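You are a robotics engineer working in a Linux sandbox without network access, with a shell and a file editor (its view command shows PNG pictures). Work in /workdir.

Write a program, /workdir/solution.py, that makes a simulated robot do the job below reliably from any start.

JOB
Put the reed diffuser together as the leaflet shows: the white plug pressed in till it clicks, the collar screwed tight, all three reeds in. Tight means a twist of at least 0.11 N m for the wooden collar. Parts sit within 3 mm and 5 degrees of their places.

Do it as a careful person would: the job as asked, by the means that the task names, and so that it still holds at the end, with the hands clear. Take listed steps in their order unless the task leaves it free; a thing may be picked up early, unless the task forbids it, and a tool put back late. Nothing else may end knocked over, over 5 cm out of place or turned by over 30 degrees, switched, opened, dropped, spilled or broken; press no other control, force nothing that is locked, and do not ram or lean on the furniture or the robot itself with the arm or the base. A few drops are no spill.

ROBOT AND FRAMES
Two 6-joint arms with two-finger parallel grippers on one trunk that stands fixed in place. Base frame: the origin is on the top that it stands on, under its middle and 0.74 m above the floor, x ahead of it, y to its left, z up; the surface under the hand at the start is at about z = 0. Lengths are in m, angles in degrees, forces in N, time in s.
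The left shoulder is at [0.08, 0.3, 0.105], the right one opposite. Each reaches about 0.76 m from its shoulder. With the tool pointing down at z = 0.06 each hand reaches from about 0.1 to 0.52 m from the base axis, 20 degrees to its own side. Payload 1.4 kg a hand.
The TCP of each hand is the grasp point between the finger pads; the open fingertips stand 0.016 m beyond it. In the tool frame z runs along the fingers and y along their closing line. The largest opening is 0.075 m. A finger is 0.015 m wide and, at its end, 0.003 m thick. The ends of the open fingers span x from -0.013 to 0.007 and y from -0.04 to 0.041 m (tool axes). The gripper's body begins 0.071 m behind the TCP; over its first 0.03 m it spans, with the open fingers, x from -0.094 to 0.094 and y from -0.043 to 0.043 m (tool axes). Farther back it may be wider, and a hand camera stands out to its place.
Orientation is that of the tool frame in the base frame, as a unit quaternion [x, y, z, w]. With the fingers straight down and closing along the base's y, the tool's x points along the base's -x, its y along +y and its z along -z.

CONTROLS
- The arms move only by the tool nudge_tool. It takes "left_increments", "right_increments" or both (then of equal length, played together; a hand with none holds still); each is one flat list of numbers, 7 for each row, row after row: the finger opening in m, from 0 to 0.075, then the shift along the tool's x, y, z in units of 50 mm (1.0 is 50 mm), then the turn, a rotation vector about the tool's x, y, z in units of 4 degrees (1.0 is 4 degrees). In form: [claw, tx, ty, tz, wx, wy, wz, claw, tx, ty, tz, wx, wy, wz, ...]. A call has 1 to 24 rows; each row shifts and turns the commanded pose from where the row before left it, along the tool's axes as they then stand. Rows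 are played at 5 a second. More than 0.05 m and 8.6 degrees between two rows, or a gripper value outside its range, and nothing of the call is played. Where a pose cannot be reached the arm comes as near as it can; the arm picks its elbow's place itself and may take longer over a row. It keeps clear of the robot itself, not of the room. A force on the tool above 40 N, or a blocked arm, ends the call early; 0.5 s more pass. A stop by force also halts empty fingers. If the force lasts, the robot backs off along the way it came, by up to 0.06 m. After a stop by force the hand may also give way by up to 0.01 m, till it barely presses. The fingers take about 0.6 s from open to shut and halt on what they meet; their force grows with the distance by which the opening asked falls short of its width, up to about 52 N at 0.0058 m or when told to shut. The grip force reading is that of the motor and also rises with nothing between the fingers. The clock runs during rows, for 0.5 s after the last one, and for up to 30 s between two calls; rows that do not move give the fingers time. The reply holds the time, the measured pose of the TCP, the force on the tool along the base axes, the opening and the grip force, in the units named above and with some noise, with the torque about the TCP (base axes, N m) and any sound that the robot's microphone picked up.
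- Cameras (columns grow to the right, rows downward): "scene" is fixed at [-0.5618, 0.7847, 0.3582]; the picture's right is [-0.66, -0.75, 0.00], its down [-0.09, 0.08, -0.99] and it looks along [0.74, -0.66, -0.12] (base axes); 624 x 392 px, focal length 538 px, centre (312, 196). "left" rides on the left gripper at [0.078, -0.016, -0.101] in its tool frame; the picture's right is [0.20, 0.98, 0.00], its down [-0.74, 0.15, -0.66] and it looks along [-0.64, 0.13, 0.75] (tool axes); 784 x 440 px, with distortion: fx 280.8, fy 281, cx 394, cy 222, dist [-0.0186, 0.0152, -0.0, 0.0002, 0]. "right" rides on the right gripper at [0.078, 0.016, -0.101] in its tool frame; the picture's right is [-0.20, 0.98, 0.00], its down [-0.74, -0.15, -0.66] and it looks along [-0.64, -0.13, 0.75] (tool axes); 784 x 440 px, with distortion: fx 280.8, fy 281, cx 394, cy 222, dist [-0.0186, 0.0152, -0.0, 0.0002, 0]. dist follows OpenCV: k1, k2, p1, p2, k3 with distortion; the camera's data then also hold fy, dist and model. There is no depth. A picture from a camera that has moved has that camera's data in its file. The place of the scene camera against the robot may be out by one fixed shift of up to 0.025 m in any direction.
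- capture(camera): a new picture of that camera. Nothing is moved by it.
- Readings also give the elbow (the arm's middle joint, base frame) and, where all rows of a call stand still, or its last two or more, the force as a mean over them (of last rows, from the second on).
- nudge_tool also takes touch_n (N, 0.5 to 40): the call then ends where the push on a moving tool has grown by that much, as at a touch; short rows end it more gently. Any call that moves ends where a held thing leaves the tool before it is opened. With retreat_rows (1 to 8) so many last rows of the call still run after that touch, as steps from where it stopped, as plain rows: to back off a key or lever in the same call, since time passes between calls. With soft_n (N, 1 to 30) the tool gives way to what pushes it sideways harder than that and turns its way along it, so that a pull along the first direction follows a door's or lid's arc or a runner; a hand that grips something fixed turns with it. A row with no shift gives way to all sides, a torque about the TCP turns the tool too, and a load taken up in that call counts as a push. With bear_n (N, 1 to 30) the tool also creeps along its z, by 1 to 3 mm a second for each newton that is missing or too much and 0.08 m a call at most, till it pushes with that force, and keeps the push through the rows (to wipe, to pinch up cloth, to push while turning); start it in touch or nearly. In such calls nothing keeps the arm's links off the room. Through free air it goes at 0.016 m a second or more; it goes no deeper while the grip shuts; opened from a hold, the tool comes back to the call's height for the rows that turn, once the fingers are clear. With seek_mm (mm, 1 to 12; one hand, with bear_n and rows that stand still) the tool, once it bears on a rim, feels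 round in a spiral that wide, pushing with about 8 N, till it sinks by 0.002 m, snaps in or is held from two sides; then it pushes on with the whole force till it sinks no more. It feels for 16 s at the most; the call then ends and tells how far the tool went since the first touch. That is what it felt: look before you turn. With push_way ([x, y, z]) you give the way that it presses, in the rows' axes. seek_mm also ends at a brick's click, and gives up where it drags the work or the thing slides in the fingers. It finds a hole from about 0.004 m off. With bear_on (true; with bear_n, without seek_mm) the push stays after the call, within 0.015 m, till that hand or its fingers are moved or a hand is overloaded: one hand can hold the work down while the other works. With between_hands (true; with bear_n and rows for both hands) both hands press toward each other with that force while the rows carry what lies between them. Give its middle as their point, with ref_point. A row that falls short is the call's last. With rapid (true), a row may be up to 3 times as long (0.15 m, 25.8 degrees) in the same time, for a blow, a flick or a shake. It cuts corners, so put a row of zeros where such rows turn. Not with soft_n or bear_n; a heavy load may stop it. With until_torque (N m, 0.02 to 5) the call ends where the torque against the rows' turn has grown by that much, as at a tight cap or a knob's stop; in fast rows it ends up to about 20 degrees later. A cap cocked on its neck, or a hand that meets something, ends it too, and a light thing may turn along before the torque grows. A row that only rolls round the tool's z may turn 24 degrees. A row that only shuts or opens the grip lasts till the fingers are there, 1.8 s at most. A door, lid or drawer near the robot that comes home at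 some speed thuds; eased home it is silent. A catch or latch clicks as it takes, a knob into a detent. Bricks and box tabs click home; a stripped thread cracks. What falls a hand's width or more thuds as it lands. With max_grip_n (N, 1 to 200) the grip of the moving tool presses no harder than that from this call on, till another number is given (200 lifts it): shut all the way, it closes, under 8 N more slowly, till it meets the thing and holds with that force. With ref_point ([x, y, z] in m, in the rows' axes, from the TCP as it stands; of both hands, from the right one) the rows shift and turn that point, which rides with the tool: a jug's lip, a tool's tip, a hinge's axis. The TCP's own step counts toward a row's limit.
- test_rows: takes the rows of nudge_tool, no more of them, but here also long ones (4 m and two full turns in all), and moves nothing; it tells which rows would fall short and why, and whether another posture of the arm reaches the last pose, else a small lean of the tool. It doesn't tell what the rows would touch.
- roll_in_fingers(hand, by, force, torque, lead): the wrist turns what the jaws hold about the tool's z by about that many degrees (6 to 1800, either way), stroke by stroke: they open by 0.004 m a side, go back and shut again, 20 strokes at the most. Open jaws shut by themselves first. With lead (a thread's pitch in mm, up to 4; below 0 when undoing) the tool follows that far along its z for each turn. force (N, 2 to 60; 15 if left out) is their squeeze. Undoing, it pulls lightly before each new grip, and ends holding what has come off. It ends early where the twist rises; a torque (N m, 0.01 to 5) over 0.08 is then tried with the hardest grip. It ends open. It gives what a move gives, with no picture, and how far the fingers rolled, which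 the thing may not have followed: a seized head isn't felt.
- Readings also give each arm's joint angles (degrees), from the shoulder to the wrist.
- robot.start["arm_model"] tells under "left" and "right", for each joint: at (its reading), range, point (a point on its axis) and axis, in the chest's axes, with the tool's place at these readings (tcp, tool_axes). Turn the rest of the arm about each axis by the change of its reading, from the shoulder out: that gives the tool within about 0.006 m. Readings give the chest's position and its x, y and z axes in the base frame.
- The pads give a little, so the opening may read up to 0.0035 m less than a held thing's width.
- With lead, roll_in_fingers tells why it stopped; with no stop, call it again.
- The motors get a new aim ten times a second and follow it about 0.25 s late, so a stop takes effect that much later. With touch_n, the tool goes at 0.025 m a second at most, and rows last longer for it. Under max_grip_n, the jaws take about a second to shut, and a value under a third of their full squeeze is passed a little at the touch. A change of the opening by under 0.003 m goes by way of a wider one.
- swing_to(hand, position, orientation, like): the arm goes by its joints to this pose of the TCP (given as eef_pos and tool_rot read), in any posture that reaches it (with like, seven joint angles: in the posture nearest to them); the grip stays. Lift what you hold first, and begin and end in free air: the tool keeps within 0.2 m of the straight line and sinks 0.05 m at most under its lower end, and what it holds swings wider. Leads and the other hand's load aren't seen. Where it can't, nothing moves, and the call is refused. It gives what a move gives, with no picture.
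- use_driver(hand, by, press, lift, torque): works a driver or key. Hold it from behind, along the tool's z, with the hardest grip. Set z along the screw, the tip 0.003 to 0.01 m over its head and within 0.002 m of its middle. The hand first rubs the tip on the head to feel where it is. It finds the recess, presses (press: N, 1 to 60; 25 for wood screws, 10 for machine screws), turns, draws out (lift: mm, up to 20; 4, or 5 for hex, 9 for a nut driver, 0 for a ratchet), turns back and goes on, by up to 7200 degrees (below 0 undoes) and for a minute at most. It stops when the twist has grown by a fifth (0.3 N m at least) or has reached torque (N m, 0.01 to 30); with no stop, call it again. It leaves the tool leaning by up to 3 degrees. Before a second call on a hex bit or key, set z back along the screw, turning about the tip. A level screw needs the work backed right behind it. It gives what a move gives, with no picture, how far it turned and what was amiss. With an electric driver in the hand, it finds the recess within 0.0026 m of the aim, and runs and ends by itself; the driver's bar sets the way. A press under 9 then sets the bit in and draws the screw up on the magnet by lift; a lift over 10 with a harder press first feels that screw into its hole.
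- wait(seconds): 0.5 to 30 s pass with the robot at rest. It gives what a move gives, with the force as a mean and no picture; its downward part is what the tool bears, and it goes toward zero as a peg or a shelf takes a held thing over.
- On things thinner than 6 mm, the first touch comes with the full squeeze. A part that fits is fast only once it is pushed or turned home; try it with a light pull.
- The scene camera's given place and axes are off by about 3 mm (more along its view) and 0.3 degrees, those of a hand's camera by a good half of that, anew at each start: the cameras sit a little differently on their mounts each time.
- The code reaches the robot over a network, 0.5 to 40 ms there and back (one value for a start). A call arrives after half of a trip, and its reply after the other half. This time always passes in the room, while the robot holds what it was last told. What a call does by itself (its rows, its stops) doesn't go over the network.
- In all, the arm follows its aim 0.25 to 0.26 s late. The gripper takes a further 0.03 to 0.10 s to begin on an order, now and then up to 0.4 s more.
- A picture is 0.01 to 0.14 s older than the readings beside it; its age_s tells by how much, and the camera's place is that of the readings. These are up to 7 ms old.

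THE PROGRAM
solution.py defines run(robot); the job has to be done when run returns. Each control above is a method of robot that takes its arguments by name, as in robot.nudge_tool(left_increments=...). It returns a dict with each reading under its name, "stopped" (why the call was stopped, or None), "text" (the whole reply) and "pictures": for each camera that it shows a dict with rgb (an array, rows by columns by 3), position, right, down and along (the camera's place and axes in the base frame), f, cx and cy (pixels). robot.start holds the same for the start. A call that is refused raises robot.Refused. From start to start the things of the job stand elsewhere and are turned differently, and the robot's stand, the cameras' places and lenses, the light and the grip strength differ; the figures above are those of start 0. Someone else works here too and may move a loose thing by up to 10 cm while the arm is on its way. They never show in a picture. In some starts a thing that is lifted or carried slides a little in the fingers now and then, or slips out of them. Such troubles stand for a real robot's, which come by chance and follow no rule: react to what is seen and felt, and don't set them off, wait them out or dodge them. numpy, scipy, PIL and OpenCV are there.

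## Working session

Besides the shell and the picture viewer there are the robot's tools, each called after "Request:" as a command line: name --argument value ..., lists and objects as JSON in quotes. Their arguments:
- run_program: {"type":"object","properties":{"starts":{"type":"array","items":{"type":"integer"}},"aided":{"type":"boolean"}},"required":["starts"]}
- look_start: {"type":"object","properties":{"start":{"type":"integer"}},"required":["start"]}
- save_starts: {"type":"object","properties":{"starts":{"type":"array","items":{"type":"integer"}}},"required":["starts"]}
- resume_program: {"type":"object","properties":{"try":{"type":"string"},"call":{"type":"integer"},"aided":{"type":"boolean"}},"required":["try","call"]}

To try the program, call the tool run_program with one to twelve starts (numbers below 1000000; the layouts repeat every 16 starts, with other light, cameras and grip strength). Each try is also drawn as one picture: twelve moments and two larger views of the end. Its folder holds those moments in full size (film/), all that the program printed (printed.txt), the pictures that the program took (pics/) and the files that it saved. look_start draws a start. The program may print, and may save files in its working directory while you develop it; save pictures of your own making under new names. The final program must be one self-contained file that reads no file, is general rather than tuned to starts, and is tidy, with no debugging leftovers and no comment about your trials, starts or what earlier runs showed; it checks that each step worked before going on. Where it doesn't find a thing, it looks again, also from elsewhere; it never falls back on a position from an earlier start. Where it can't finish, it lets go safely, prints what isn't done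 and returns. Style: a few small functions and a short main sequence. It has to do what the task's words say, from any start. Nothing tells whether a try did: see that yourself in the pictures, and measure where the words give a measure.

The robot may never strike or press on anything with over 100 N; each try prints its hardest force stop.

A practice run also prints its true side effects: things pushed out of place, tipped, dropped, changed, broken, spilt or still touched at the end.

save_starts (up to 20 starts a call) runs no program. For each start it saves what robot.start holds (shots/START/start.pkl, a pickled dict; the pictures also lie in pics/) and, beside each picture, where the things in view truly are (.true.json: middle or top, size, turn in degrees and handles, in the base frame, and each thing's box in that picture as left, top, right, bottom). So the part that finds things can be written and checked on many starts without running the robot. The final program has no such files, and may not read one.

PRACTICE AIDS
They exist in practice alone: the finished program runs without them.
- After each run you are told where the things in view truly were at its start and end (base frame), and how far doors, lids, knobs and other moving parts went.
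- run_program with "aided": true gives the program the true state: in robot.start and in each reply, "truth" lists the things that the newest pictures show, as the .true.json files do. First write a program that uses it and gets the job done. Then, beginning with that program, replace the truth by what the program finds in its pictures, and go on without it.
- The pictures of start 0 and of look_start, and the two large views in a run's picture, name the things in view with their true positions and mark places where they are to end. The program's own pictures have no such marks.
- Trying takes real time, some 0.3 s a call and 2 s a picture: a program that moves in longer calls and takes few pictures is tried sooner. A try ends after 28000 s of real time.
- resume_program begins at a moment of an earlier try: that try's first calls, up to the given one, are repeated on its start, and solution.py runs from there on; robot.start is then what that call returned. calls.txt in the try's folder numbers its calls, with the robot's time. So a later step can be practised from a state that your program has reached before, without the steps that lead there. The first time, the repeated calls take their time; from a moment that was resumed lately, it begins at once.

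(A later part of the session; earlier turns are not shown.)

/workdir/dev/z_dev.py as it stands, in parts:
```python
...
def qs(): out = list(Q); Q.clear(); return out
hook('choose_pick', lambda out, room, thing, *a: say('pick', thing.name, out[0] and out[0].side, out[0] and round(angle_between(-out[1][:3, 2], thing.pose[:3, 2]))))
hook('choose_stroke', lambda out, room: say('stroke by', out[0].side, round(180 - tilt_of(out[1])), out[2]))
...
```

Request:
run_program --starts '[36,37,38,39,40,41,42,43,44,45,46,47]' --aided true

```text
start 36: the program ran to its end; ended at 700 s after 291 calls; force stops 0; side effects: none; picture: runs/025_start36/film.png
truly, at the start (base frame, m): diffuser bottle middle [0.324, 0.061, 0.05], turned -100.0 degrees; diffuser reed middle [0.18, -0.07, 0.097], turned -92.0 degrees; diffuser reed middle [0.213, -0.121, 0.097], turned -92.0 degrees; diffuser reed middle [0.246, -0.172, 0.097], turned -92.0 degrees; neck plug middle [0.245, 0.353, 0.01], turned -160.0 degrees; wooden collar middle [0.186, 0.246, 0.024], turned 45.0 degrees; collar board middle [0.212, 0.241, 0.005], turned -81.0 degrees; diffuser leaflet middle [0.509, 0.041, 0.133], turned -92.0 degrees; reed board middle [0.211, -0.12, 0.02], turned -92.0 degrees
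truly, at the end (base frame, m): diffuser bottle middle [0.324, 0.061, 0.05], turned -100.0 degrees; diffuser reed middle [0.18, -0.07, 0.097], turned -92.0 degrees; diffuser reed middle [0.213, -0.121, 0.097], turned -92.0 degrees; diffuser reed middle [0.246, -0.172, 0.097], turned -92.0 degrees; neck plug middle [0.403, 0.073, 0.016], turned 122.0 degrees; wooden collar middle [0.186, 0.246, 0.024], turned 45.0 degrees; collar board middle [0.212, 0.241, 0.005], turned -81.0 degrees; reed board middle [0.211, -0.12, 0.02], turned -92.0 degrees; diffuser leaflet middle [0.509, 0.041, 0.133], turned -92.0 degrees
Setback: dropped on purpose.
Not done, as the plug cannot be found: set plug in, press plug home, set collar on, screw collar tight, put reeds in.

start 37: the program ran to its end; ended at 1518 s after 820 calls; force stops 0; side effects: none; picture: runs/025_start37/film.png
truly, at the start (base frame, m): diffuser bottle middle [0.359, -0.012, 0.05], turned 10.0 degrees; diffuser reed middle [0.269, -0.106, 0.097], turned -82.0 degrees; diffuser reed middle [0.311, -0.15, 0.097], turned -82.0 degrees; diffuser reed middle [0.353, -0.195, 0.097], turned -82.0 degrees; neck plug middle [0.423, 0.066, 0.01], turned -9.0 degrees; wooden collar middle [0.297, 0.189, 0.024], turned 98.0 degrees; collar board middle [0.305, 0.198, 0.005], turned -67.0 degrees; reed board middle [0.309, -0.15, 0.02], turned -82.0 degrees; diffuser leaflet middle [0.595, -0.017, 0.133], turned -88.0 degrees
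truly, at the end (base frame, m): diffuser bottle middle [0.364, -0.01, 0.05], turned -42.0 degrees; diffuser reed middle [0.368, -0.006, 0.095], turned -71.0 degrees; diffuser reed middle [0.36, -0.009, 0.095], turned -50.0 degrees; diffuser reed middle [0.366, -0.016, 0.095], turned -106.0 degrees; neck plug middle [0.364, -0.01, 0.098], turned -128.0 degrees; wooden collar middle [0.364, -0.01, 0.099], turned 110.0 degrees; collar board middle [0.305, 0.198, 0.005], turned -67.0 degrees; reed board middle [0.311, -0.148, 0.02], turned -81.0 degrees
Setback: the plug is not seen where it was.
Setback: dropped on purpose.
Setback: dropped on purpose.
Setback: the reed is not seen where it was.
The diffuser is put together.

start 38: the program ran to its end; ended at 229 s after 123 calls; force stops 0; side effects: none; picture: runs/025_start38/film.png
truly, at the start (base frame, m): diffuser bottle middle [0.389, 0.092, 0.05], turned 82.0 degrees; diffuser reed middle [0.253, -0.061, 0.097], turned -76.0 degrees; diffuser reed middle [0.3, -0.101, 0.097], turned -76.0 degrees; diffuser reed middle [0.346, -0.141, 0.097], turned -76.0 degrees; neck plug middle [0.404, 0.17, 0.01], turned -158.0 degrees; wooden collar middle [0.378, 0.275, 0.02], turned 32.0 degrees; collar board middle [0.287, 0.255, 0.005], turned -100.0 degrees; diffuser leaflet middle [0.579, 0.128, 0.133], turned -80.0 degrees; reed board middle [0.297, -0.1, 0.02], turned -76.0 degrees
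truly, at the end (base frame, m): diffuser bottle middle [0.389, 0.092, 0.05], turned 82.0 degrees; diffuser reed middle [0.253, -0.061, 0.097], turned -76.0 degrees; diffuser reed middle [0.3, -0.101, 0.097], turned -76.0 degrees; diffuser reed middle [0.346, -0.141, 0.097], turned -76.0 degrees; neck plug middle [0.46, -0.133, 0.01], turned -132.0 degrees; wooden collar middle [0.378, 0.275, 0.02], turned 32.0 degrees; collar board middle [0.287, 0.255, 0.005], turned -100.0 degrees; reed board middle [0.297, -0.1, 0.02], turned -76.0 degrees; diffuser leaflet middle [0.579, 0.128, 0.133], turned -80.0 degrees
Setback: dropped on purpose.
= choose_pick(room, thing, lambda arm, hold: laying_merit(room, arm, thing.shape, hold), least_lean=-30)
                ~~~~~~~~~~~^^^^^^^^^^^^^^^^^^^^^^^^^^^^^^^^^^^^^^^^^^^^^^^^^^^^^^^^^^^^^^^^^^^^^^^^^^^^^^^^^^^^^^^^^^^
  File "solution.py", line 1858, in g
    if after: after(out, *a, **k)
              ~~~~~^^^^^^^^^^^^^^
TypeError: <lambda>() got an unexpected keyword argument 'least_lean'

start 39: the program ran to its end; ended at 374 s after 229 calls; force stops 0; side effects: none; picture: runs/025_start39/film.png
truly, at the start (base frame, m): diffuser bottle middle [0.316, -0.093, 0.05], turned 109.0 degrees; diffuser reed middle [0.227, -0.221, 0.097], turned -91.0 degrees; diffuser reed middle [0.267, -0.271, 0.097], turned -90.0 degrees; diffuser reed middle [0.303, -0.321, 0.097], turned -90.0 degrees; wooden collar middle [0.22, 0.052, 0.024], turned 157.0 degrees; reed board middle [0.265, -0.27, 0.02], turned -90.0 degrees; collar board middle [0.274, 0.094, 0.005], turned -78.0 degrees; diffuser leaflet middle [0.525, -0.029, 0.133], turned -96.0 degrees
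truly, at the end (base frame, m): diffuser bottle middle [0.316, -0.094, 0.05], turned 109.0 degrees; diffuser reed middle [0.227, -0.221, 0.097], turned -91.0 degrees; diffuser reed middle [0.267, -0.271, 0.097], turned -90.0 degrees; diffuser reed middle [0.303, -0.321, 0.097], turned -90.0 degrees; neck plug middle [0.316, -0.094, 0.098], turned 35.0 degrees; reed board middle [0.265, -0.27, 0.02], turned -90.0 degrees; collar board middle [0.274, 0.094, 0.005], turned -78.0 degrees
Setback: dropped on purpose.
= choose_pick(room, thing, lambda arm, hold: laying_merit(room, arm, thing.shape, hold), least_lean=-30)
                ~~~~~~~~~~~^^^^^^^^^^^^^^^^^^^^^^^^^^^^^^^^^^^^^^^^^^^^^^^^^^^^^^^^^^^^^^^^^^^^^^^^^^^^^^^^^^^^^^^^^^^
  File "solution.py", line 1858, in g
    if after: after(out, *a, **k)
              ~~~~~^^^^^^^^^^^^^^
TypeError: <lambda>() got an unexpected keyword argument 'least_lean'

start 40: the program ran to its end; ended at 222 s after 120 calls; force stops 0; side effects: none; picture: runs/025_start40/film.png
truly, at the start (base frame, m): diffuser bottle middle [0.088, -0.058, 0.05], turned 168.0 degrees; diffuser reed middle [0.182, -0.171, 0.097], turned -90.0 degrees; diffuser reed middle [0.217, -0.221, 0.097], turned -90.0 degrees; diffuser reed middle [0.252, -0.271, 0.097], turned -90.0 degrees; neck plug middle [0.038, 0.109, 0.01], turned 60.0 degrees; wooden collar middle [0.339, 0.025, 0.015], turned 64.0 degrees; reed board middle [0.215, -0.22, 0.02], turned -90.0 degrees; diffuser leaflet middle [0.504, -0.076, 0.133], turned -87.0 degrees; collar board middle [0.217, 0.148, 0.005], turned -91.0 degrees
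truly, at the end (base frame, m): diffuser bottle middle [0.088, -0.058, 0.05], turned 168.0 degrees; diffuser reed middle [0.182, -0.171, 0.097], turned -90.0 degrees; diffuser reed middle [0.217, -0.221, 0.097], turned -90.0 degrees; diffuser reed middle [0.252, -0.271, 0.097], turned -90.0 degrees; neck plug middle [0.071, 0.132, 0.01], turned -25.0 degrees; wooden collar middle [0.339, 0.025, 0.015], turned 64.0 degrees; reed board middle [0.215, -0.22, 0.02], turned -90.0 degrees; collar board middle [0.217, 0.148, 0.005], turned -91.0 degrees; diffuser leaflet middle [0.504, -0.076, 0.133], turned -87.0 degrees
Setback: dropped on purpose.
= choose_pick(room, thing, lambda arm, hold: laying_merit(room, arm, thing.shape, hold), least_lean=-30)
                ~~~~~~~~~~~^^^^^^^^^^^^^^^^^^^^^^^^^^^^^^^^^^^^^^^^^^^^^^^^^^^^^^^^^^^^^^^^^^^^^^^^^^^^^^^^^^^^^^^^^^^
  File "solution.py", line 1858, in g
    if after: after(out, *a, **k)
              ~~~~~^^^^^^^^^^^^^^
TypeError: <lambda>() got an unexpected keyword argument 'least_lean'

start 41: the program ran to its end; ended at 289 s after 166 calls; force stops 0; side effects: none; picture: runs/025_start41/film.png
truly, at the start (base frame, m): diffuser bottle middle [0.199, 0.036, 0.05], turned 112.0 degrees; diffuser reed middle [0.285, -0.108, 0.097], turned -91.0 degrees; diffuser reed middle [0.318, -0.159, 0.097], turned -91.0 degrees; diffuser reed middle [0.352, -0.21, 0.097], turned -91.0 degrees; neck plug middle [0.319, 0.079, 0.01], turned 81.0 degrees; wooden collar middle [0.403, 0.006, 0.015], turned 14.0 degrees; collar board middle [0.297, 0.192, 0.005], turned -89.0 degrees; reed board middle [0.317, -0.158, 0.02], turned -91.0 degrees; diffuser leaflet middle [0.581, 0.024, 0.133], turned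 -90.0 degrees
truly, at the end (base frame, m): diffuser bottle middle [0.199, 0.036, 0.05], turned 112.0 degrees; diffuser reed middle [0.285, -0.108, 0.097], turned -91.0 degrees; diffuser reed middle [0.319, -0.159, 0.097], turned -91.0 degrees; diffuser reed middle [0.352, -0.21, 0.097], turned -91.0 degrees; neck plug middle [0.199, 0.036, 0.098], turned 20.0 degrees; wooden collar middle [0.359, -0.092, 0.024], turned 133.0 degrees; collar board middle [0.297, 0.192, 0.005], turned -89.0 degrees; reed board middle [0.317, -0.158, 0.02], turned -91.0 degrees
Setback: dropped on purpose.
= choose_pick(room, thing, lambda arm, hold: laying_merit(room, arm, thing.shape, hold), least_lean=-30)
                ~~~~~~~~~~~^^^^^^^^^^^^^^^^^^^^^^^^^^^^^^^^^^^^^^^^^^^^^^^^^^^^^^^^^^^^^^^^^^^^^^^^^^^^^^^^^^^^^^^^^^^
  File "solution.py", line 1858, in g
    if after: after(out, *a, **k)
              ~~~~~^^^^^^^^^^^^^^
TypeError: <lambda>() got an unexpected keyword argument 'least_lean'

start 42: the program ran to its end; ended at 1214 s after 670 calls; force stops 0; side effects: none; picture: runs/025_start42/film.png
truly, at the start (base frame, m): diffuser bottle middle [0.264, -0.05, 0.05], turned -82.0 degrees; diffuser reed middle [0.232, -0.171, 0.097], turned -90.0 degrees; diffuser reed middle [0.302, -0.271, 0.097], turned -90.0 degrees; neck plug middle [0.258, 0.124, 0.019], turned 5.0 degrees; wooden collar middle [0.231, 0.196, 0.02], turned 41.0 degrees; reed board middle [0.265, -0.22, 0.02], turned -90.0 degrees; collar board middle [0.243, 0.106, 0.005], turned -81.0 degrees; diffuser leaflet middle [0.539, -0.035, 0.133], turned -95.0 degrees
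truly, at the end (base frame, m): diffuser bottle middle [0.268, -0.048, 0.05], turned -102.0 degrees; diffuser reed middle [0.27, -0.052, 0.095], turned -108.0 degrees; diffuser reed middle [0.271, -0.044, 0.095], turned -74.0 degrees; diffuser reed middle [0.262, -0.048, 0.095], turned -34.0 degrees; neck plug middle [0.268, -0.048, 0.098], turned -1.0 degrees; wooden collar middle [0.268, -0.048, 0.099], turned -98.0 degrees; reed board middle [0.265, -0.22, 0.02], turned -90.0 degrees; collar board middle [0.243, 0.106, 0.005], turned -81.0 degrees
Setback: dropped on purpose.
Setback: dropped on purpose.
The diffuser is put together.

start 43: the program ran to its end; ended at 787 s after 326 calls; force stops 0; side effects: reed collar on the floor; picture: runs/025_start43/film.png
truly, at the start (base frame, m): diffuser bottle middle [0.294, 0.037, 0.05], turned 49.0 degrees; diffuser reed middle [0.169, -0.121, 0.097], turned -80.0 degrees; diffuser reed middle [0.212, -0.165, 0.097], turned -80.0 degrees; diffuser reed middle [0.255, -0.208, 0.097], turned -80.0 degrees; neck plug middle [0.235, 0.307, 0.01], turned 128.0 degrees; wooden collar middle [0.103, 0.116, 0.015], turned -158.0 degrees; collar board middle [0.215, 0.17, 0.005], turned -90.0 degrees; reed board middle [0.21, -0.164, 0.02], turned -80.0 degrees; diffuser leaflet middle [0.501, 0.017, 0.133], turned -90.0 degrees
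truly, at the end (base frame, m): diffuser bottle middle [0.293, 0.037, 0.05], turned 49.0 degrees; diffuser reed middle [0.169, -0.121, 0.097], turned -80.0 degrees; diffuser reed middle [0.212, -0.165, 0.097], turned -80.0 degrees; neck plug middle [0.293, 0.037, 0.098], turned 32.0 degrees; collar board middle [0.215, 0.17, 0.005], turned -90.0 degrees; reed board middle [0.21, -0.164, 0.02], turned -80.0 degrees
Setback: dropped on purpose.
Not done, as the collar cannot be found: set collar on, screw collar tight, put reeds in.

start 44: the program ran to its end; ended at 1724 s after 848 calls; force stops 0; side effects: none; picture: runs/025_start44/film.png
truly, at the start (base frame, m): diffuser bottle middle [0.131, 0.152, 0.05], turned 165.0 degrees; diffuser reed middle [0.235, -0.064, 0.097], turned -91.0 degrees; diffuser reed middle [0.269, -0.114, 0.097], turned -91.0 degrees; diffuser reed middle [0.303, -0.165, 0.097], turned -91.0 degrees; neck plug middle [0.14, 0.003, 0.01], turned -38.0 degrees; wooden collar middle [0.389, 0.116, 0.015], turned 90.0 degrees; collar board middle [0.281, 0.249, 0.005], turned -70.0 degrees; reed board middle [0.267, -0.113, 0.02], turned -91.0 degrees; diffuser leaflet middle [0.561, 0.084, 0.133], turned -90.0 degrees
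truly, at the end (base frame, m): diffuser bottle middle [0.13, 0.164, 0.05], turned 117.0 degrees; diffuser reed middle [0.452, -0.171, 0.003], turned -73.0 degrees; diffuser reed middle [0.269, -0.114, 0.097], turned -91.0 degrees; diffuser reed middle [0.301, -0.012, 0.003], turned 75.0 degrees; neck plug middle [0.13, 0.164, 0.098], turned -99.0 degrees; wooden collar middle [0.13, 0.164, 0.099], turned 27.0 degrees; collar board middle [0.281, 0.249, 0.005], turned -70.0 degrees; reed board middle [0.267, -0.113, 0.02], turned -91.0 degrees; diffuser leaflet middle [0.561, 0.084, 0.133], turned -90.0 degrees
Setback: dropped on purpose.
Setback: the bottle is not seen where it was.
Setback: dropped on purpose.
Setback: the reed is hidden.
Not done, as the reed cannot be found: put reeds in.

start 45: the program ran to its end; ended at 847 s after 383 calls; force stops 0; side effects: reed collar on the floor; picture: runs/025_start45/film.png
truly, at the start (base frame, m): diffuser bottle middle [0.186, -0.191, 0.05], turned 147.0 degrees; diffuser reed middle [0.283, -0.22, 0.097], turned -90.0 degrees; diffuser reed middle [0.315, -0.27, 0.097], turned -90.0 degrees; diffuser reed middle [0.348, -0.32, 0.097], turned -118.0 degrees; neck plug middle [0.307, 0.043, 0.019], turned 93.0 degrees; reed board middle [0.316, -0.271, 0.02], turned -90.0 degrees; collar board middle [0.312, 0.043, 0.005], turned -86.0 degrees; diffuser leaflet middle [0.587, -0.041, 0.133], turned -93.0 degrees
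truly, at the end (base frame, m): diffuser bottle middle [0.186, -0.19, 0.05], turned 147.0 degrees; diffuser reed middle [0.283, -0.22, 0.097], turned -90.0 degrees; diffuser reed middle [0.315, -0.27, 0.097], turned -90.0 degrees; diffuser reed middle [0.348, -0.32, 0.097], turned -118.0 degrees; neck plug middle [0.186, -0.19, 0.098], turned 85.0 degrees; reed board middle [0.316, -0.271, 0.02], turned -90.0 degrees; collar board middle [0.312, 0.043, 0.005], turned -86.0 degrees
Setback: dropped on purpose.
Not done, as the collar cannot be found: set collar on, screw collar tight, put reeds in.

start 46: the program ran to its end; ended at 232 s after 123 calls; force stops 0; side effects: none; picture: runs/025_start46/film.png
truly, at the start (base frame, m): diffuser bottle middle [0.129, 0.047, 0.05], turned 103.0 degrees; diffuser reed middle [0.232, -0.121, 0.097], turned -90.0 degrees; diffuser reed middle [0.267, -0.171, 0.097], turned -90.0 degrees; diffuser reed middle [0.303, -0.217, 0.097], turned -90.0 degrees; neck plug middle [0.154, -0.113, 0.01], turned -16.0 degrees; wooden collar middle [0.342, 0.24, 0.019], turned 170.0 degrees; reed board middle [0.265, -0.17, 0.02], turned -90.0 degrees; collar board middle [0.256, 0.156, 0.005], turned -90.0 degrees; diffuser leaflet middle [0.526, 0.013, 0.133], turned -87.0 degrees
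truly, at the end (base frame, m): diffuser bottle middle [0.129, 0.047, 0.05], turned 103.0 degrees; diffuser reed middle [0.232, -0.121, 0.097], turned -90.0 degrees; diffuser reed middle [0.267, -0.171, 0.097], turned -90.0 degrees; diffuser reed middle [0.303, -0.217, 0.097], turned -90.0 degrees; neck plug middle [0.149, -0.123, 0.01], turned 162.0 degrees; wooden collar middle [0.342, 0.24, 0.019], turned 170.0 degrees; reed board middle [0.265, -0.17, 0.02], turned -90.0 degrees; collar board middle [0.256, 0.156, 0.005], turned -90.0 degrees
Setback: dropped on purpose.
= choose_pick(room, thing, lambda arm, hold: laying_merit(room, arm, thing.shape, hold), least_lean=-30)
                ~~~~~~~~~~~^^^^^^^^^^^^^^^^^^^^^^^^^^^^^^^^^^^^^^^^^^^^^^^^^^^^^^^^^^^^^^^^^^^^^^^^^^^^^^^^^^^^^^^^^^^
  File "solution.py", line 1858, in g
    if after: after(out, *a, **k)
              ~~~~~^^^^^^^^^^^^^^
TypeError: <lambda>() got an unexpected keyword argument 'least_lean'

start 47: the program ran to its end; ended at 607 s after 357 calls; force stops 0; side effects: none; picture: runs/025_start47/film.png
truly, at the start (base frame, m): diffuser bottle middle [0.24, -0.319, 0.05], turned 65.0 degrees; diffuser reed middle [0.232, -0.109, 0.097], turned -90.0 degrees; diffuser reed middle [0.267, -0.159, 0.097], turned -90.0 degrees; diffuser reed middle [0.302, -0.209, 0.097], turned -90.0 degrees; neck plug middle [0.366, 0.045, 0.01], turned -162.0 degrees; wooden collar middle [0.242, 0.214, 0.024], turned 170.0 degrees; collar board middle [0.251, 0.193, 0.005], turned -108.0 degrees; reed board middle [0.265, -0.158, 0.02], turned -90.0 degrees; diffuser leaflet middle [0.525, 0.014, 0.133], turned -86.0 degrees
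truly, at the end (base frame, m): diffuser bottle middle [0.24, -0.319, 0.05], turned 65.0 degrees; diffuser reed middle [0.232, -0.109, 0.097], turned -90.0 degrees; diffuser reed middle [0.267, -0.159, 0.097], turned -90.0 degrees; diffuser reed middle [0.302, -0.209, 0.097], turned -90.0 degrees; wooden collar middle [0.34, -0.282, 0.022], turned 31.0 degrees; collar board middle [0.251, 0.193, 0.005], turned -108.0 degrees; reed board middle [0.265, -0.158, 0.02], turned -90.0 degrees
Setback: the collar is not seen where it was.
Setback: dropped on purpose.
= choose_pick(room, thing, lambda arm, hold: laying_merit(room, arm, thing.shape, hold), least_lean=-30)
                ~~~~~~~~~~~^^^^^^^^^^^^^^^^^^^^^^^^^^^^^^^^^^^^^^^^^^^^^^^^^^^^^^^^^^^^^^^^^^^^^^^^^^^^^^^^^^^^^^^^^^^
  File "solution.py", line 1858, in g
    if after: after(out, *a, **k)
              ~~~~~^^^^^^^^^^^^^^
TypeError: <lambda>() got an unexpected keyword argument 'least_lean'
```

```bash
cd /workdir && sed -i "s/hook('choose_pick', lambda out, room, thing, \*a:/hook('choose_pick', lambda out, room, thing, *a, **k:/" dev/z_dev.py && cat src/a_geometry.py src/b_arm.py src/c_view.py src/d_calibrate.py
```

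```text
import copy
import itertools

import cv2
import numpy as np
from scipy.spatial.distance import cdist
from scipy.spatial.transform import Rotation

UP = np.array([0.0, 0.0, 1.0])
LEVEL = np.array([1.0, 1.0, 0.0])
RANDOM = np.random.default_rng(0)


class Setback(Exception):
    """A step did not work. The robot backs off, looks again and repeats it."""


# ---------------------------------------------------------------- geometry

def unit(v):
    return v / np.maximum(np.linalg.norm(v, axis=-1, keepdims=True), 1e-15)


def turn(axis, degrees):
    """The 4 x 4 pose that turns about 'x', 'y' or 'z'."""
    i, j = {"x": (1, 2), "y": (2, 0), "z": (0, 1)}[axis]
    pose = np.eye(4)
    pose[i, i] = pose[j, j] = np.cos(np.radians(degrees))
    pose[j, i] = np.sin(np.radians(degrees))
    pose[i, j] = -pose[j, i]
    return pose


def shift(offset, rotation_degrees=None):
    """The 4 x 4 pose with this offset and, if given, this rotation vector."""
    pose = np.eye(4)
    pose[:3, 3] = offset
    if rotation_degrees is not None:
        pose[:3, :3] = cv2.Rodrigues(np.radians(np.array(rotation_degrees, float)))[0]
    return pose


def carry(pose, points):
    return np.asarray(points) @ pose[:3, :3].T + pose[:3, 3]


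def rotation_of(pose):
    return Rotation.from_matrix(pose[:3, :3]).as_rotvec(degrees=True)


def angle_between(a, b):
    return np.degrees(np.arccos(np.clip(unit(a) @ unit(b), -1, 1)))


def around(degrees):
    """Level unit vectors with these headings."""
    angle = np.radians(degrees)
    return np.stack([np.cos(angle), np.sin(angle), 0 * angle], -1)


def stood_along(point, axis):
    """The pose at a point whose z runs along the axis."""
    return shift(point) @ turn("z", np.degrees(np.arctan2(axis[1], axis[0]))) @ turn("y", angle_between(axis, UP))


def tilt_of(pose):
    return angle_between(pose[:3, 2], UP)


def spun(pose, point, degrees):
    """The pose turned about the vertical through a point."""
    return shift(point) @ turn("z", degrees) @ shift(-point) @ pose


def line_between(start, end, step, step_degrees=7.0):
    """Poses along a straight line, without its start."""
    way, twist = end[:3, 3] - start[:3, 3], rotation_of(np.linalg.inv(start) @ end)
    count = int(max(np.linalg.norm(way) / step, np.linalg.norm(twist) / step_degrees)) + 1
    return [shift(way * k / count) @ start @ shift(0, twist * k / count) for k in range(1, count + 1)]


def tool_pose(point, heading, lean):
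    """The tool at a point, its fingers leaning from straight down toward the heading."""
    return shift(point) @ turn("z", heading) @ turn("y", 180 - lean)


# ---------------------------------------------------------------- the arms

UPPER_ARM, FOREARM, CRANK, WRIST = 0.264, 0.2525, 13.82, 0.074
WRIST_TO_TCP = np.array([0.0441, 0.0, 0.1666])
JOINT_LOW = np.array([-148.0, -88.0, 2.0, -88.0, 2.0, -118.0])
JOINT_HIGH = np.array([173.0, 118.0, 175.0, 88.0, 178.0, 118.0])
LINK_MASSES = (1.47, 0.98, 0.47, 0.4, 0.6)
JOINT_STIFFNESS = np.array([5.0, 5.0, 6.0, 0.55, 0.27, 0.25])  # N m per degree
OPEN, FINGERTIP = 0.075, 0.016
TOUCH = 4.5  # N; the joints' friction reads as less

# What the readings leave out, per arm: joint offsets (degrees), the sag of joints 2 to 5 (degrees per N m),
# the shift (m) and turn (degrees) of the camera on its mount, and the shift and lean of the arm's foot.
ERROR_MEAN = np.array([0.0] * 6 + [0.05, 0.04, 0.4, 0.85] + [0.0] * 11)
ERROR_SPREAD = np.array([3.0] * 6 + [0.015, 0.015, 0.12, 0.2] + [0.0018] * 3 + [0.15] * 3 + [0.003] * 3 + [0.8] * 2)


class Arm:
    """One arm's geometry. Joint angles and poses are true ones unless they are called 'read'."""

    def __init__(self, robot, side):
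        self.robot, self.side, self.sign = robot, side, 1 if side == "right" else -1
        self.read_foot = shift([0.06, -0.3 * self.sign, 0.105])
        self.reply, self.opening, self.heard = robot.start, OPEN, ""
        self.held = self.hold = None  # the thing in the fingers, and its pose in the tool frame
        self.home = np.delete(robot.start["arm_model"][side]["at"], 2)
        self.aim = self.tool(self.home, read=True)
        self.set_error(ERROR_MEAN)
        self.mount = np.linalg.inv(self.aim) @ camera_pose(robot.start["pictures"][side])
        self.first_view = View(self, robot.start["pictures"][side])

    def set_error(self, error):
        """The foot is put so that the TCP is read nearly right in the arm's first posture."""
        self.error, self.foot = error, self.read_foot @ shift(error[16:19], [*error[19:], 0])
        drift = self.tool(self.home + self.deviation(self.home)) - self.tool(self.home, read=True)
        self.foot[:3, 3] += error[16:19] - drift[:3, 3]
        self.lens_shift, self.lens_turn = shift(error[10:13]), shift(0, error[13:16])

    def links(self, q, read=False):
        """The poses of shoulder, elbow, wrist pitch, wrist centre and TCP."""
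        shoulder = (self.read_foot if read else self.foot) @ turn("z", self.sign * q[0]) @ shift([0.02, 0, 0]) @ turn("y", q[1])
        elbow = shoulder @ shift(UP * UPPER_ARM) @ turn("y", q[2] - CRANK)
        pitch = elbow @ shift(UP * FOREARM) @ turn("y", q[3] + CRANK)
        wrist = pitch @ shift(UP * WRIST) @ turn("x", self.sign * (q[4] - 90))
        return shoulder, elbow, pitch, wrist, wrist @ turn("z", self.sign * q[5]) @ shift(WRIST_TO_TCP)

    def tool(self, q, read=False):
        return self.links(q, read)[-1]

    def solve(self, pose, read=False):
        """The joint angles of a tool pose, whatever their ranges; NaN where it is too far."""
        pose = np.linalg.inv(self.read_foot if read else self.foot) @ pose
        wrist = carry(pose, -WRIST_TO_TCP)
        yaw = np.degrees(np.arctan2(wrist[1], wrist[0]))
        rest = turn("z", -yaw) @ pose
        pitch = np.degrees(np.arctan2(rest[0, 2], rest[2, 2])) % 360
        sway = -np.degrees(np.arcsin(np.clip(rest[1, 2], -1, 1)))
        rest = turn("x", -sway) @ turn("y", -pitch) @ rest
        out = np.hypot(*wrist[:2]) - 0.02 - WRIST * np.sin(np.radians(pitch))
        up = wrist[2] - WRIST * np.cos(np.radians(pitch))
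        bend = (out ** 2 + up ** 2 - UPPER_ARM ** 2 - FOREARM ** 2) / (2 * UPPER_ARM * FOREARM)
        if abs(bend) > 0.98:
            return np.full(6, np.nan)
        shoulder = np.degrees(np.arctan2(out, up) - np.arctan2(FOREARM * np.sqrt(1 - bend ** 2), UPPER_ARM + FOREARM * bend))
        elbow = np.degrees(np.arccos(bend)) + CRANK
        roll = np.degrees(np.arctan2(rest[1, 0], rest[0, 0]))
        return np.array([self.sign * yaw, shoulder, elbow, pitch - shoulder - elbow, 90 + self.sign * sway, self.sign * roll])

    def weight_torques(self, q):
        """The torque of the arm's weight on joints 2 to 5."""
        links = self.links(q)
        at = [link[:3, 3] for link in links[:4]]
        centres = [(a + b) / 2 for a, b in zip(at, at[1:])] + [carry(links[3], UP * d) for d in (0.01, 0.08)]
        axes = [links[0][:3, 1]] * 3 + [self.sign * links[3][:3, 0]]
        levers = [np.array(LINK_MASSES[j:]) @ (centres[j:] - at[j]) for j in range(4)]
        return np.array([9.81 * (axis[1] * lever[0] - axis[0] * lever[1]) for axis, lever in zip(axes, levers)])

    def deviation(self, q):
        """True joint angles less read ones."""
        return self.error[:6] + np.r_[0, self.error[6:10] * self.weight_torques(q), 0]

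    def read_pose(self):
        reply = self.reply
        return shift(reply[self.side + "_eef_pos"], Rotation.from_quat(reply[self.side + "_tool_rot"]).as_rotvec(degrees=True))

    def joints(self, read_pose=None):
        read = self.solve(self.read_pose() if read_pose is None else read_pose, read=True)
        return read + self.deviation(read)

    def pose(self):
        return self.tool(self.joints())

    def aimed_pose(self):
        return self.tool(self.joints(self.aim))

    def width(self):
        return self.reply[self.side + "_gripper_width"]

    def lens(self):
        """The camera's pose in the tool frame."""
        return self.lens_shift @ self.mount @ self.lens_turn

    def eye(self, tool):
        return (tool @ self.lens())[:3, 3]

    def spare_range(self, q):
        """Degrees left till the first joint is at its end, or the wrist too near the arm's upright axis."""
        read = q - self.error[:6] - np.r_[0, self.error[6:10] * [6.0, 4.5, 0.3, 0.0], 0]
        wrist_out = np.sin(np.radians(np.cumsum(q[1:4]) - [0, CRANK, 0])) @ [UPPER_ARM, FOREARM, WRIST]
        return -np.inf if np.isnan(q[0]) else min((read - JOINT_LOW).min(), (JOINT_HIGH - read).min(), (wrist_out - 0.03) / 0.004)

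    def rows(self, path):
        """The rows of nudge_tool that lead through these joint angles."""
        rows = []
        for q in path:
            aim = self.tool(q - self.deviation(q), read=True)
            step = np.linalg.inv(self.aim) @ aim
            rows.append([self.opening, *step[:3, 3] / 0.05, *rotation_of(step) / 4])
            self.aim = aim
        return rows

    def play(self, path, still=0, **options):
        """Moves through these joint angles and then stands for some rows. Any stop on the way is a setback."""
        if not all(self.spare_range(q) > -1 for q in path):
            raise Setback(f"the {self.side} arm cannot reach that far")
        rows = self.rows(path) + [[self.opening] + [0] * 6] * still
        for first in range(0, len(rows), 24):
            try:
                self.note(self.robot.nudge_tool(**{self.side + "_increments": np.ravel(rows[first:first + 24]).tolist()}, **options))
                stop = self.reply["stopped"] or self.reply.get(self.side + " hand out of reach, approached as far as the arm can")
            except self.robot.Refused as refusal:
                stop = refusal
            if stop:
                self.relax()
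                raise Setback(f"the {self.side} arm was stopped: {stop}")

    def note(self, reply):
        self.reply = reply
        self.heard += str(reply.get("heard") or "")

    def rest(self):
        self.note(self.robot.wait(seconds=0.5))

    def relax(self):
        """Takes the pose where the tool now is as the one it was told. It must not be pressing on anything."""
        self.aim = self.read_pose()

    def move(self, *poses, step=0.02, **options):
        """Moves the tool in straight lines."""
        legs = zip((self.aimed_pose(), *poses), poses)
        self.play([self.solve(pose) for start, end in legs for pose in line_between(start, end, step)], **options)

    def settle(self, pose, step=0.012, tolerance=0.001):
        """Moves to a pose in free air and makes up for what the joints' friction leaves over."""
        for attempt in range(3):
            self.relax()
            self.move(pose, step=0.0005 if attempt else step, still=1)
            if not tolerance < np.linalg.norm(pose[:3, 3] - self.pose()[:3, 3]) < 0.008:
                return

    def lower(self, pose, depth):
        """Goes straight down from a pose in short legs, making up for its drift. Tells whether it got there without a touch."""
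        self.relax()
        lead = 0.0
        for sunk in np.linspace(0, depth, int(depth / 0.003) + 1):
            q = self.solve(shift(-UP * sunk) @ pose)
            self.play(np.linspace(self.joints(self.aim), q + lead, 4)[1:], still=3)
            if self.wrench()[2] > TOUCH:
                return False
            lead = lead + 0.6 * (q - self.joints())
        return True

    def swing(self, *stations, **options):
        """Moves joint by joint through these stations."""
        path = [self.joints(self.aim)]
        for station in stations:
            for count in itertools.count(1):
                leg = np.linspace(path[-1], station, count + 1)
                steps = [np.linalg.inv(self.tool(a)) @ self.tool(b) for a, b in zip(leg, leg[1:])]
                if all(np.linalg.norm(s[:3, 3]) < 0.035 and np.linalg.norm(rotation_of(s)) < 8 for s in steps):
                    break
            path.extend(leg[1:])
        self.play(path[1:], **options)

    def follow(self, route):
        self.relax()
        self.swing(*route)

    def bear_down(self, force, rows):
        """Creeps straight down till the tool pushes with this force."""
        self.play([], still=rows, bear_n=force, push_way=(-self.pose()[2, :3]).tolist())

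    def set_fingers(self, opening, **options):
        self.opening = opening
        self.play([], still=3, **options)

    def wrench(self):
        """The force and the torque on the tool after rows that stood still."""
        force = self.reply.get(self.side + "_mean force", self.reply[self.side + "_contact_force"])
        return np.r_[force, self.reply[self.side + "_moment"]]

    def yielding(self, q, wrench):
        """By how much the soft joints give under a wrench on the tool."""
        tool = self.tool(q)
        moved = [self.tool(q + step) for step in np.eye(6) * 0.01]
        levers = [np.r_[pose[:3, 3] - tool[:3, 3], np.radians(rotation_of(pose @ np.linalg.inv(tool)))] for pose in moved]
        return np.array(levers) / np.radians(0.01) @ wrench / JOINT_STIFFNESS

    def would_see(self, tool, points):
        """Whether all these points would be in the picture, beside the open fingers."""
        return self.first_view.shows(carry(self.first_view.tool @ np.linalg.inv(tool), points)).all()

    def look(self):
        self.rest()
        return View(self, self.robot.capture(camera=self.side)["pictures"][self.side])

# ---------------------------------------------------------------- pictures

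FINGER_CORNERS = np.array([[-0.003, 0, 0.016], [0.004, 0, 0.016], [0.004, 0.003, 0.016], [-0.012, 0, 0], [-0.045, 0, -0.061],
                           [0.007, 0, -0.061], [0.007, 0.028, -0.061], [0.007, 0.028, -0.075], [-0.045, 0, -0.075]])
BODY_CORNERS = np.array(list(itertools.product((-0.06, -0.003), (-0.06, 0.06), (-0.1, -0.063))))


def gripper_blocks(tool, width):
    finger = FINGER_CORNERS + [0, width / 2, 0]
    return [carry(tool, corners) for corners in (finger, finger * [1, -1, 1], BODY_CORNERS)]


def camera_pose(picture):
    axes = np.array([picture["right"], picture["down"], picture["along"]]).T
    return shift(picture["position"], Rotation.from_matrix(axes).as_rotvec(degrees=True))


class View:
    """A picture of a hand's camera and where it was taken."""

    def __init__(self, arm, picture):
        self.arm, self.rgb = arm, picture["rgb"]
        self.focal = np.array([picture["f"], picture.get("fy", picture["f"])])
        self.centre = np.array([picture["cx"], picture["cy"]])
        self.distortion = np.array(picture.get("dist", np.zeros(5)), float)
        self.read = arm.solve(camera_pose(picture) @ np.linalg.inv(arm.mount), read=True)
        self.place()
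        self.tones = np.sqrt(self.rgb.astype(np.float32) / 255)
        self.free = np.pad(np.ones(np.subtract(self.rgb.shape[:2], 6), np.float32), 3)
        self.cover(*gripper_blocks(self.tool, arm.width()))

    def place(self, play=0.0):
        self.tool = self.arm.tool(self.read + self.arm.deviation(self.read) + play)
        self.pose = self.tool @ self.arm.lens()
        self.origin = self.pose[:3, 3]

    def project(self, points):
        """Pixels of points in the base frame; what is behind the camera lands far outside."""
        local = (np.asarray(points) - self.origin) @ self.pose[:3, :3]
        flat = np.clip(local[..., :2] / np.maximum(local[..., 2:], 1e-6), -3, 3)
        radius2 = (flat ** 2).sum(-1, keepdims=True)
        return flat * (1 + self.distortion[0] * radius2 + self.distortion[1] * radius2 ** 2) * self.focal + self.centre

    def local_rays(self, pixels):
        matrix = np.array([[self.focal[0], 0, self.centre[0]], [0, self.focal[1], self.centre[1]], [0, 0, 1]])
        flat = cv2.undistortPoints(np.array(pixels, float).reshape(-1, 1, 2), matrix, self.distortion).reshape(-1, 2)
        return unit(np.c_[flat, np.ones(len(flat))])

    def rays(self, pixels):
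        return self.local_rays(pixels) @ self.pose[:3, :3].T

    def colours(self, pixels):
        """The colours at these pixels, interpolated, on a scale where shade matters little."""
        return sample(self.tones, pixels)

    def shows(self, points):
        """Which of these points lie in the picture and are not covered."""
        return sample(self.free, self.project(points)) > 0.99

    def cover(self, *blocks):
        """Marks what lies behind these convex blocks, given by their corners, as not shown."""
        self.free = self.free.copy()
        for corners in blocks:
            if ((corners - self.origin) @ self.pose[:3, 2]).min() > 0.005:
                outline = cv2.convexHull(self.project(corners).round().astype(np.int32))
                cv2.fillConvexPoly(self.free, outline, 0)
                cv2.polylines(self.free, [outline], True, 0, 5)

    def without(self, *blocks):
        view = copy.copy(self)
        view.cover(*blocks)
        return view


def sample(image, pixels):
    grid = np.asarray(pixels, np.float32).reshape(-1, 2)
    padded = np.resize(grid, (len(grid) // 1024 + 1, 1024, 2)) if len(grid) else np.zeros((1, 1, 2), np.float32)
    values = cv2.remap(image, padded, None, cv2.INTER_LINEAR)
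    return values.reshape(-1, *image.shape[2:])[:len(grid)].reshape(np.shape(pixels)[:-1] + image.shape[2:])


# ---------------------------------------------------------------- self-calibration

JOINT_PLAY = 0.07


def features(view):
    gray = cv2.cvtColor(view.rgb, cv2.COLOR_RGB2GRAY)
    sift = cv2.SIFT_create(2500, contrastThreshold=0.008, enable_precise_upscale=True)
    points, looks = sift.detectAndCompute(gray, cv2.erode(view.free, np.ones((7, 7))).astype(np.uint8))
    return view.local_rays([p.pt for p in points]), np.sqrt(looks / looks.sum(1, keepdims=True))


def match_views(views):
    """For each feature that two pictures share: their numbers and its rays in both cameras."""
    found, matches = [features(view) for view in views], []
    for a, b in itertools.combinations(range(len(views)), 2):
        likeness = found[a][1] @ found[b][1].T
        own, best = np.arange(len(likeness)), likeness.argmax(1)
        first = likeness[own, best]
        mutual = likeness.max(0)[best] == first
        likeness[own, best] = 0
        sure = mutual & (1 - first < 0.6 * (1 - likeness.max(1)))
        matches.append((np.full(sure.sum(), a), np.full(sure.sum(), b), found[a][0][sure], found[b][0][best[sure]]))
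    return [np.concatenate(column) for column in zip(*matches)]


def crossing(first, second, matches):
    """For each match, given the camera poses for its two sides: the place where its rays meet, by how many
    radians they miss each other, and by how many they miss meeting on the table."""
    a, b, ray_a, ray_b = matches
    ray_a, ray_b = np.einsum("nij,nj->ni", first[a, :3, :3], ray_a), np.einsum("nij,nj->ni", second[b, :3, :3], ray_b)
    eye_a, eye_b = first[a, :3, 3], second[b, :3, 3]
    base, normal = eye_b - eye_a, np.cross(ray_a, ray_b)
    spread = np.linalg.norm(normal, axis=1) + 1e-9
    depth_a, depth_b = ((np.cross(base, ray) * normal).sum(1) / spread ** 2 for ray in (ray_b, ray_a))
    places = (eye_a + ray_a * depth_a[:, None] + eye_b + ray_b * depth_b[:, None]) / 2
    scale = np.hypot(depth_a, depth_b) + 1e-9
    apart = np.where(np.minimum(depth_a, depth_b) > 0.08, (base * normal).sum(1) / spread / scale, 1.0)
    on_table = (places[:, 0] > -0.1) & (places[:, 0] < 0.45) & (abs(places[:, 1]) < 0.5) & (abs(places[:, 2]) < 0.025) & (abs(apart) < 0.005)
    return places, apart, np.where(on_table, places[:, 2] * spread / scale, 1.0)


def calibrate(arms, views):
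    """Finds each arm's errors from features that the pictures share. Returns the places of those features."""
    matches, count = match_views(views), len(ERROR_MEAN)
    spread = np.r_[ERROR_SPREAD, ERROR_SPREAD, np.full(6 * len(views), JOINT_PLAY)]
    nudges = [shift(step[:3], np.degrees(step[3:])) for step in np.eye(6) * 1e-6]

    def poses_for(x):
        for arm, error in zip(arms, (x * spread)[:2 * count].reshape(2, -1)):
            arm.set_error(ERROR_MEAN + error)
        for view, play in zip(views, (x * spread)[2 * count:].reshape(-1, 6)):
            view.place(play)
        return np.array([view.pose for view in views])

    def misses(first, second):
        return np.concatenate(crossing(first, second, matches)[1:])

    x = np.zeros(len(spread))
    still = np.linalg.inv(poses_for(x))
    moves = np.array([still @ poses_for(step) for step in np.eye(len(x)) * 1e-3]).reshape(-1, 4, 4)
    slopes = np.c_[moves[:, :3, 3], Rotation.from_matrix(moves[:, :3, :3]).as_rotvec()].reshape(len(x), -1).T / 1e-3
    columns = np.tile(np.c_[matches[0][:, None] * 6 + np.arange(6), matches[1][:, None] * 6 + np.arange(6)], (2, 1))
    for pixels in (30, 20, 12, 8, 5, 3, 2, 2, 1.5, 1.5, 1, 1, 0.7, 0.7, 0.7, 0.7, 0.7):
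        poses, tolerance = poses_for(x), pixels / views[0].focal[0]
        miss = misses(poses, poses)
        change = np.array([misses(poses @ n, poses) for n in nudges] + [misses(poses, poses @ n) for n in nudges]).T - miss[:, None]
        weight = (abs(change).max(1) < 1e-3) / (1 + (miss / tolerance) ** 2) / tolerance
        jacobian = np.zeros((len(miss), 6 * len(views)))
        np.put_along_axis(jacobian, columns, change * weight[:, None] / 1e-6, axis=1)
        normal, gradient = slopes.T @ (jacobian.T @ jacobian) @ slopes, slopes.T @ (jacobian.T @ (miss * weight))
        x -= np.linalg.solve(normal + np.eye(len(x)), gradient + x)
    poses = poses_for(x)
    places, apart, _ = crossing(poses, poses, matches)
    return places[abs(apart) < tolerance]
```

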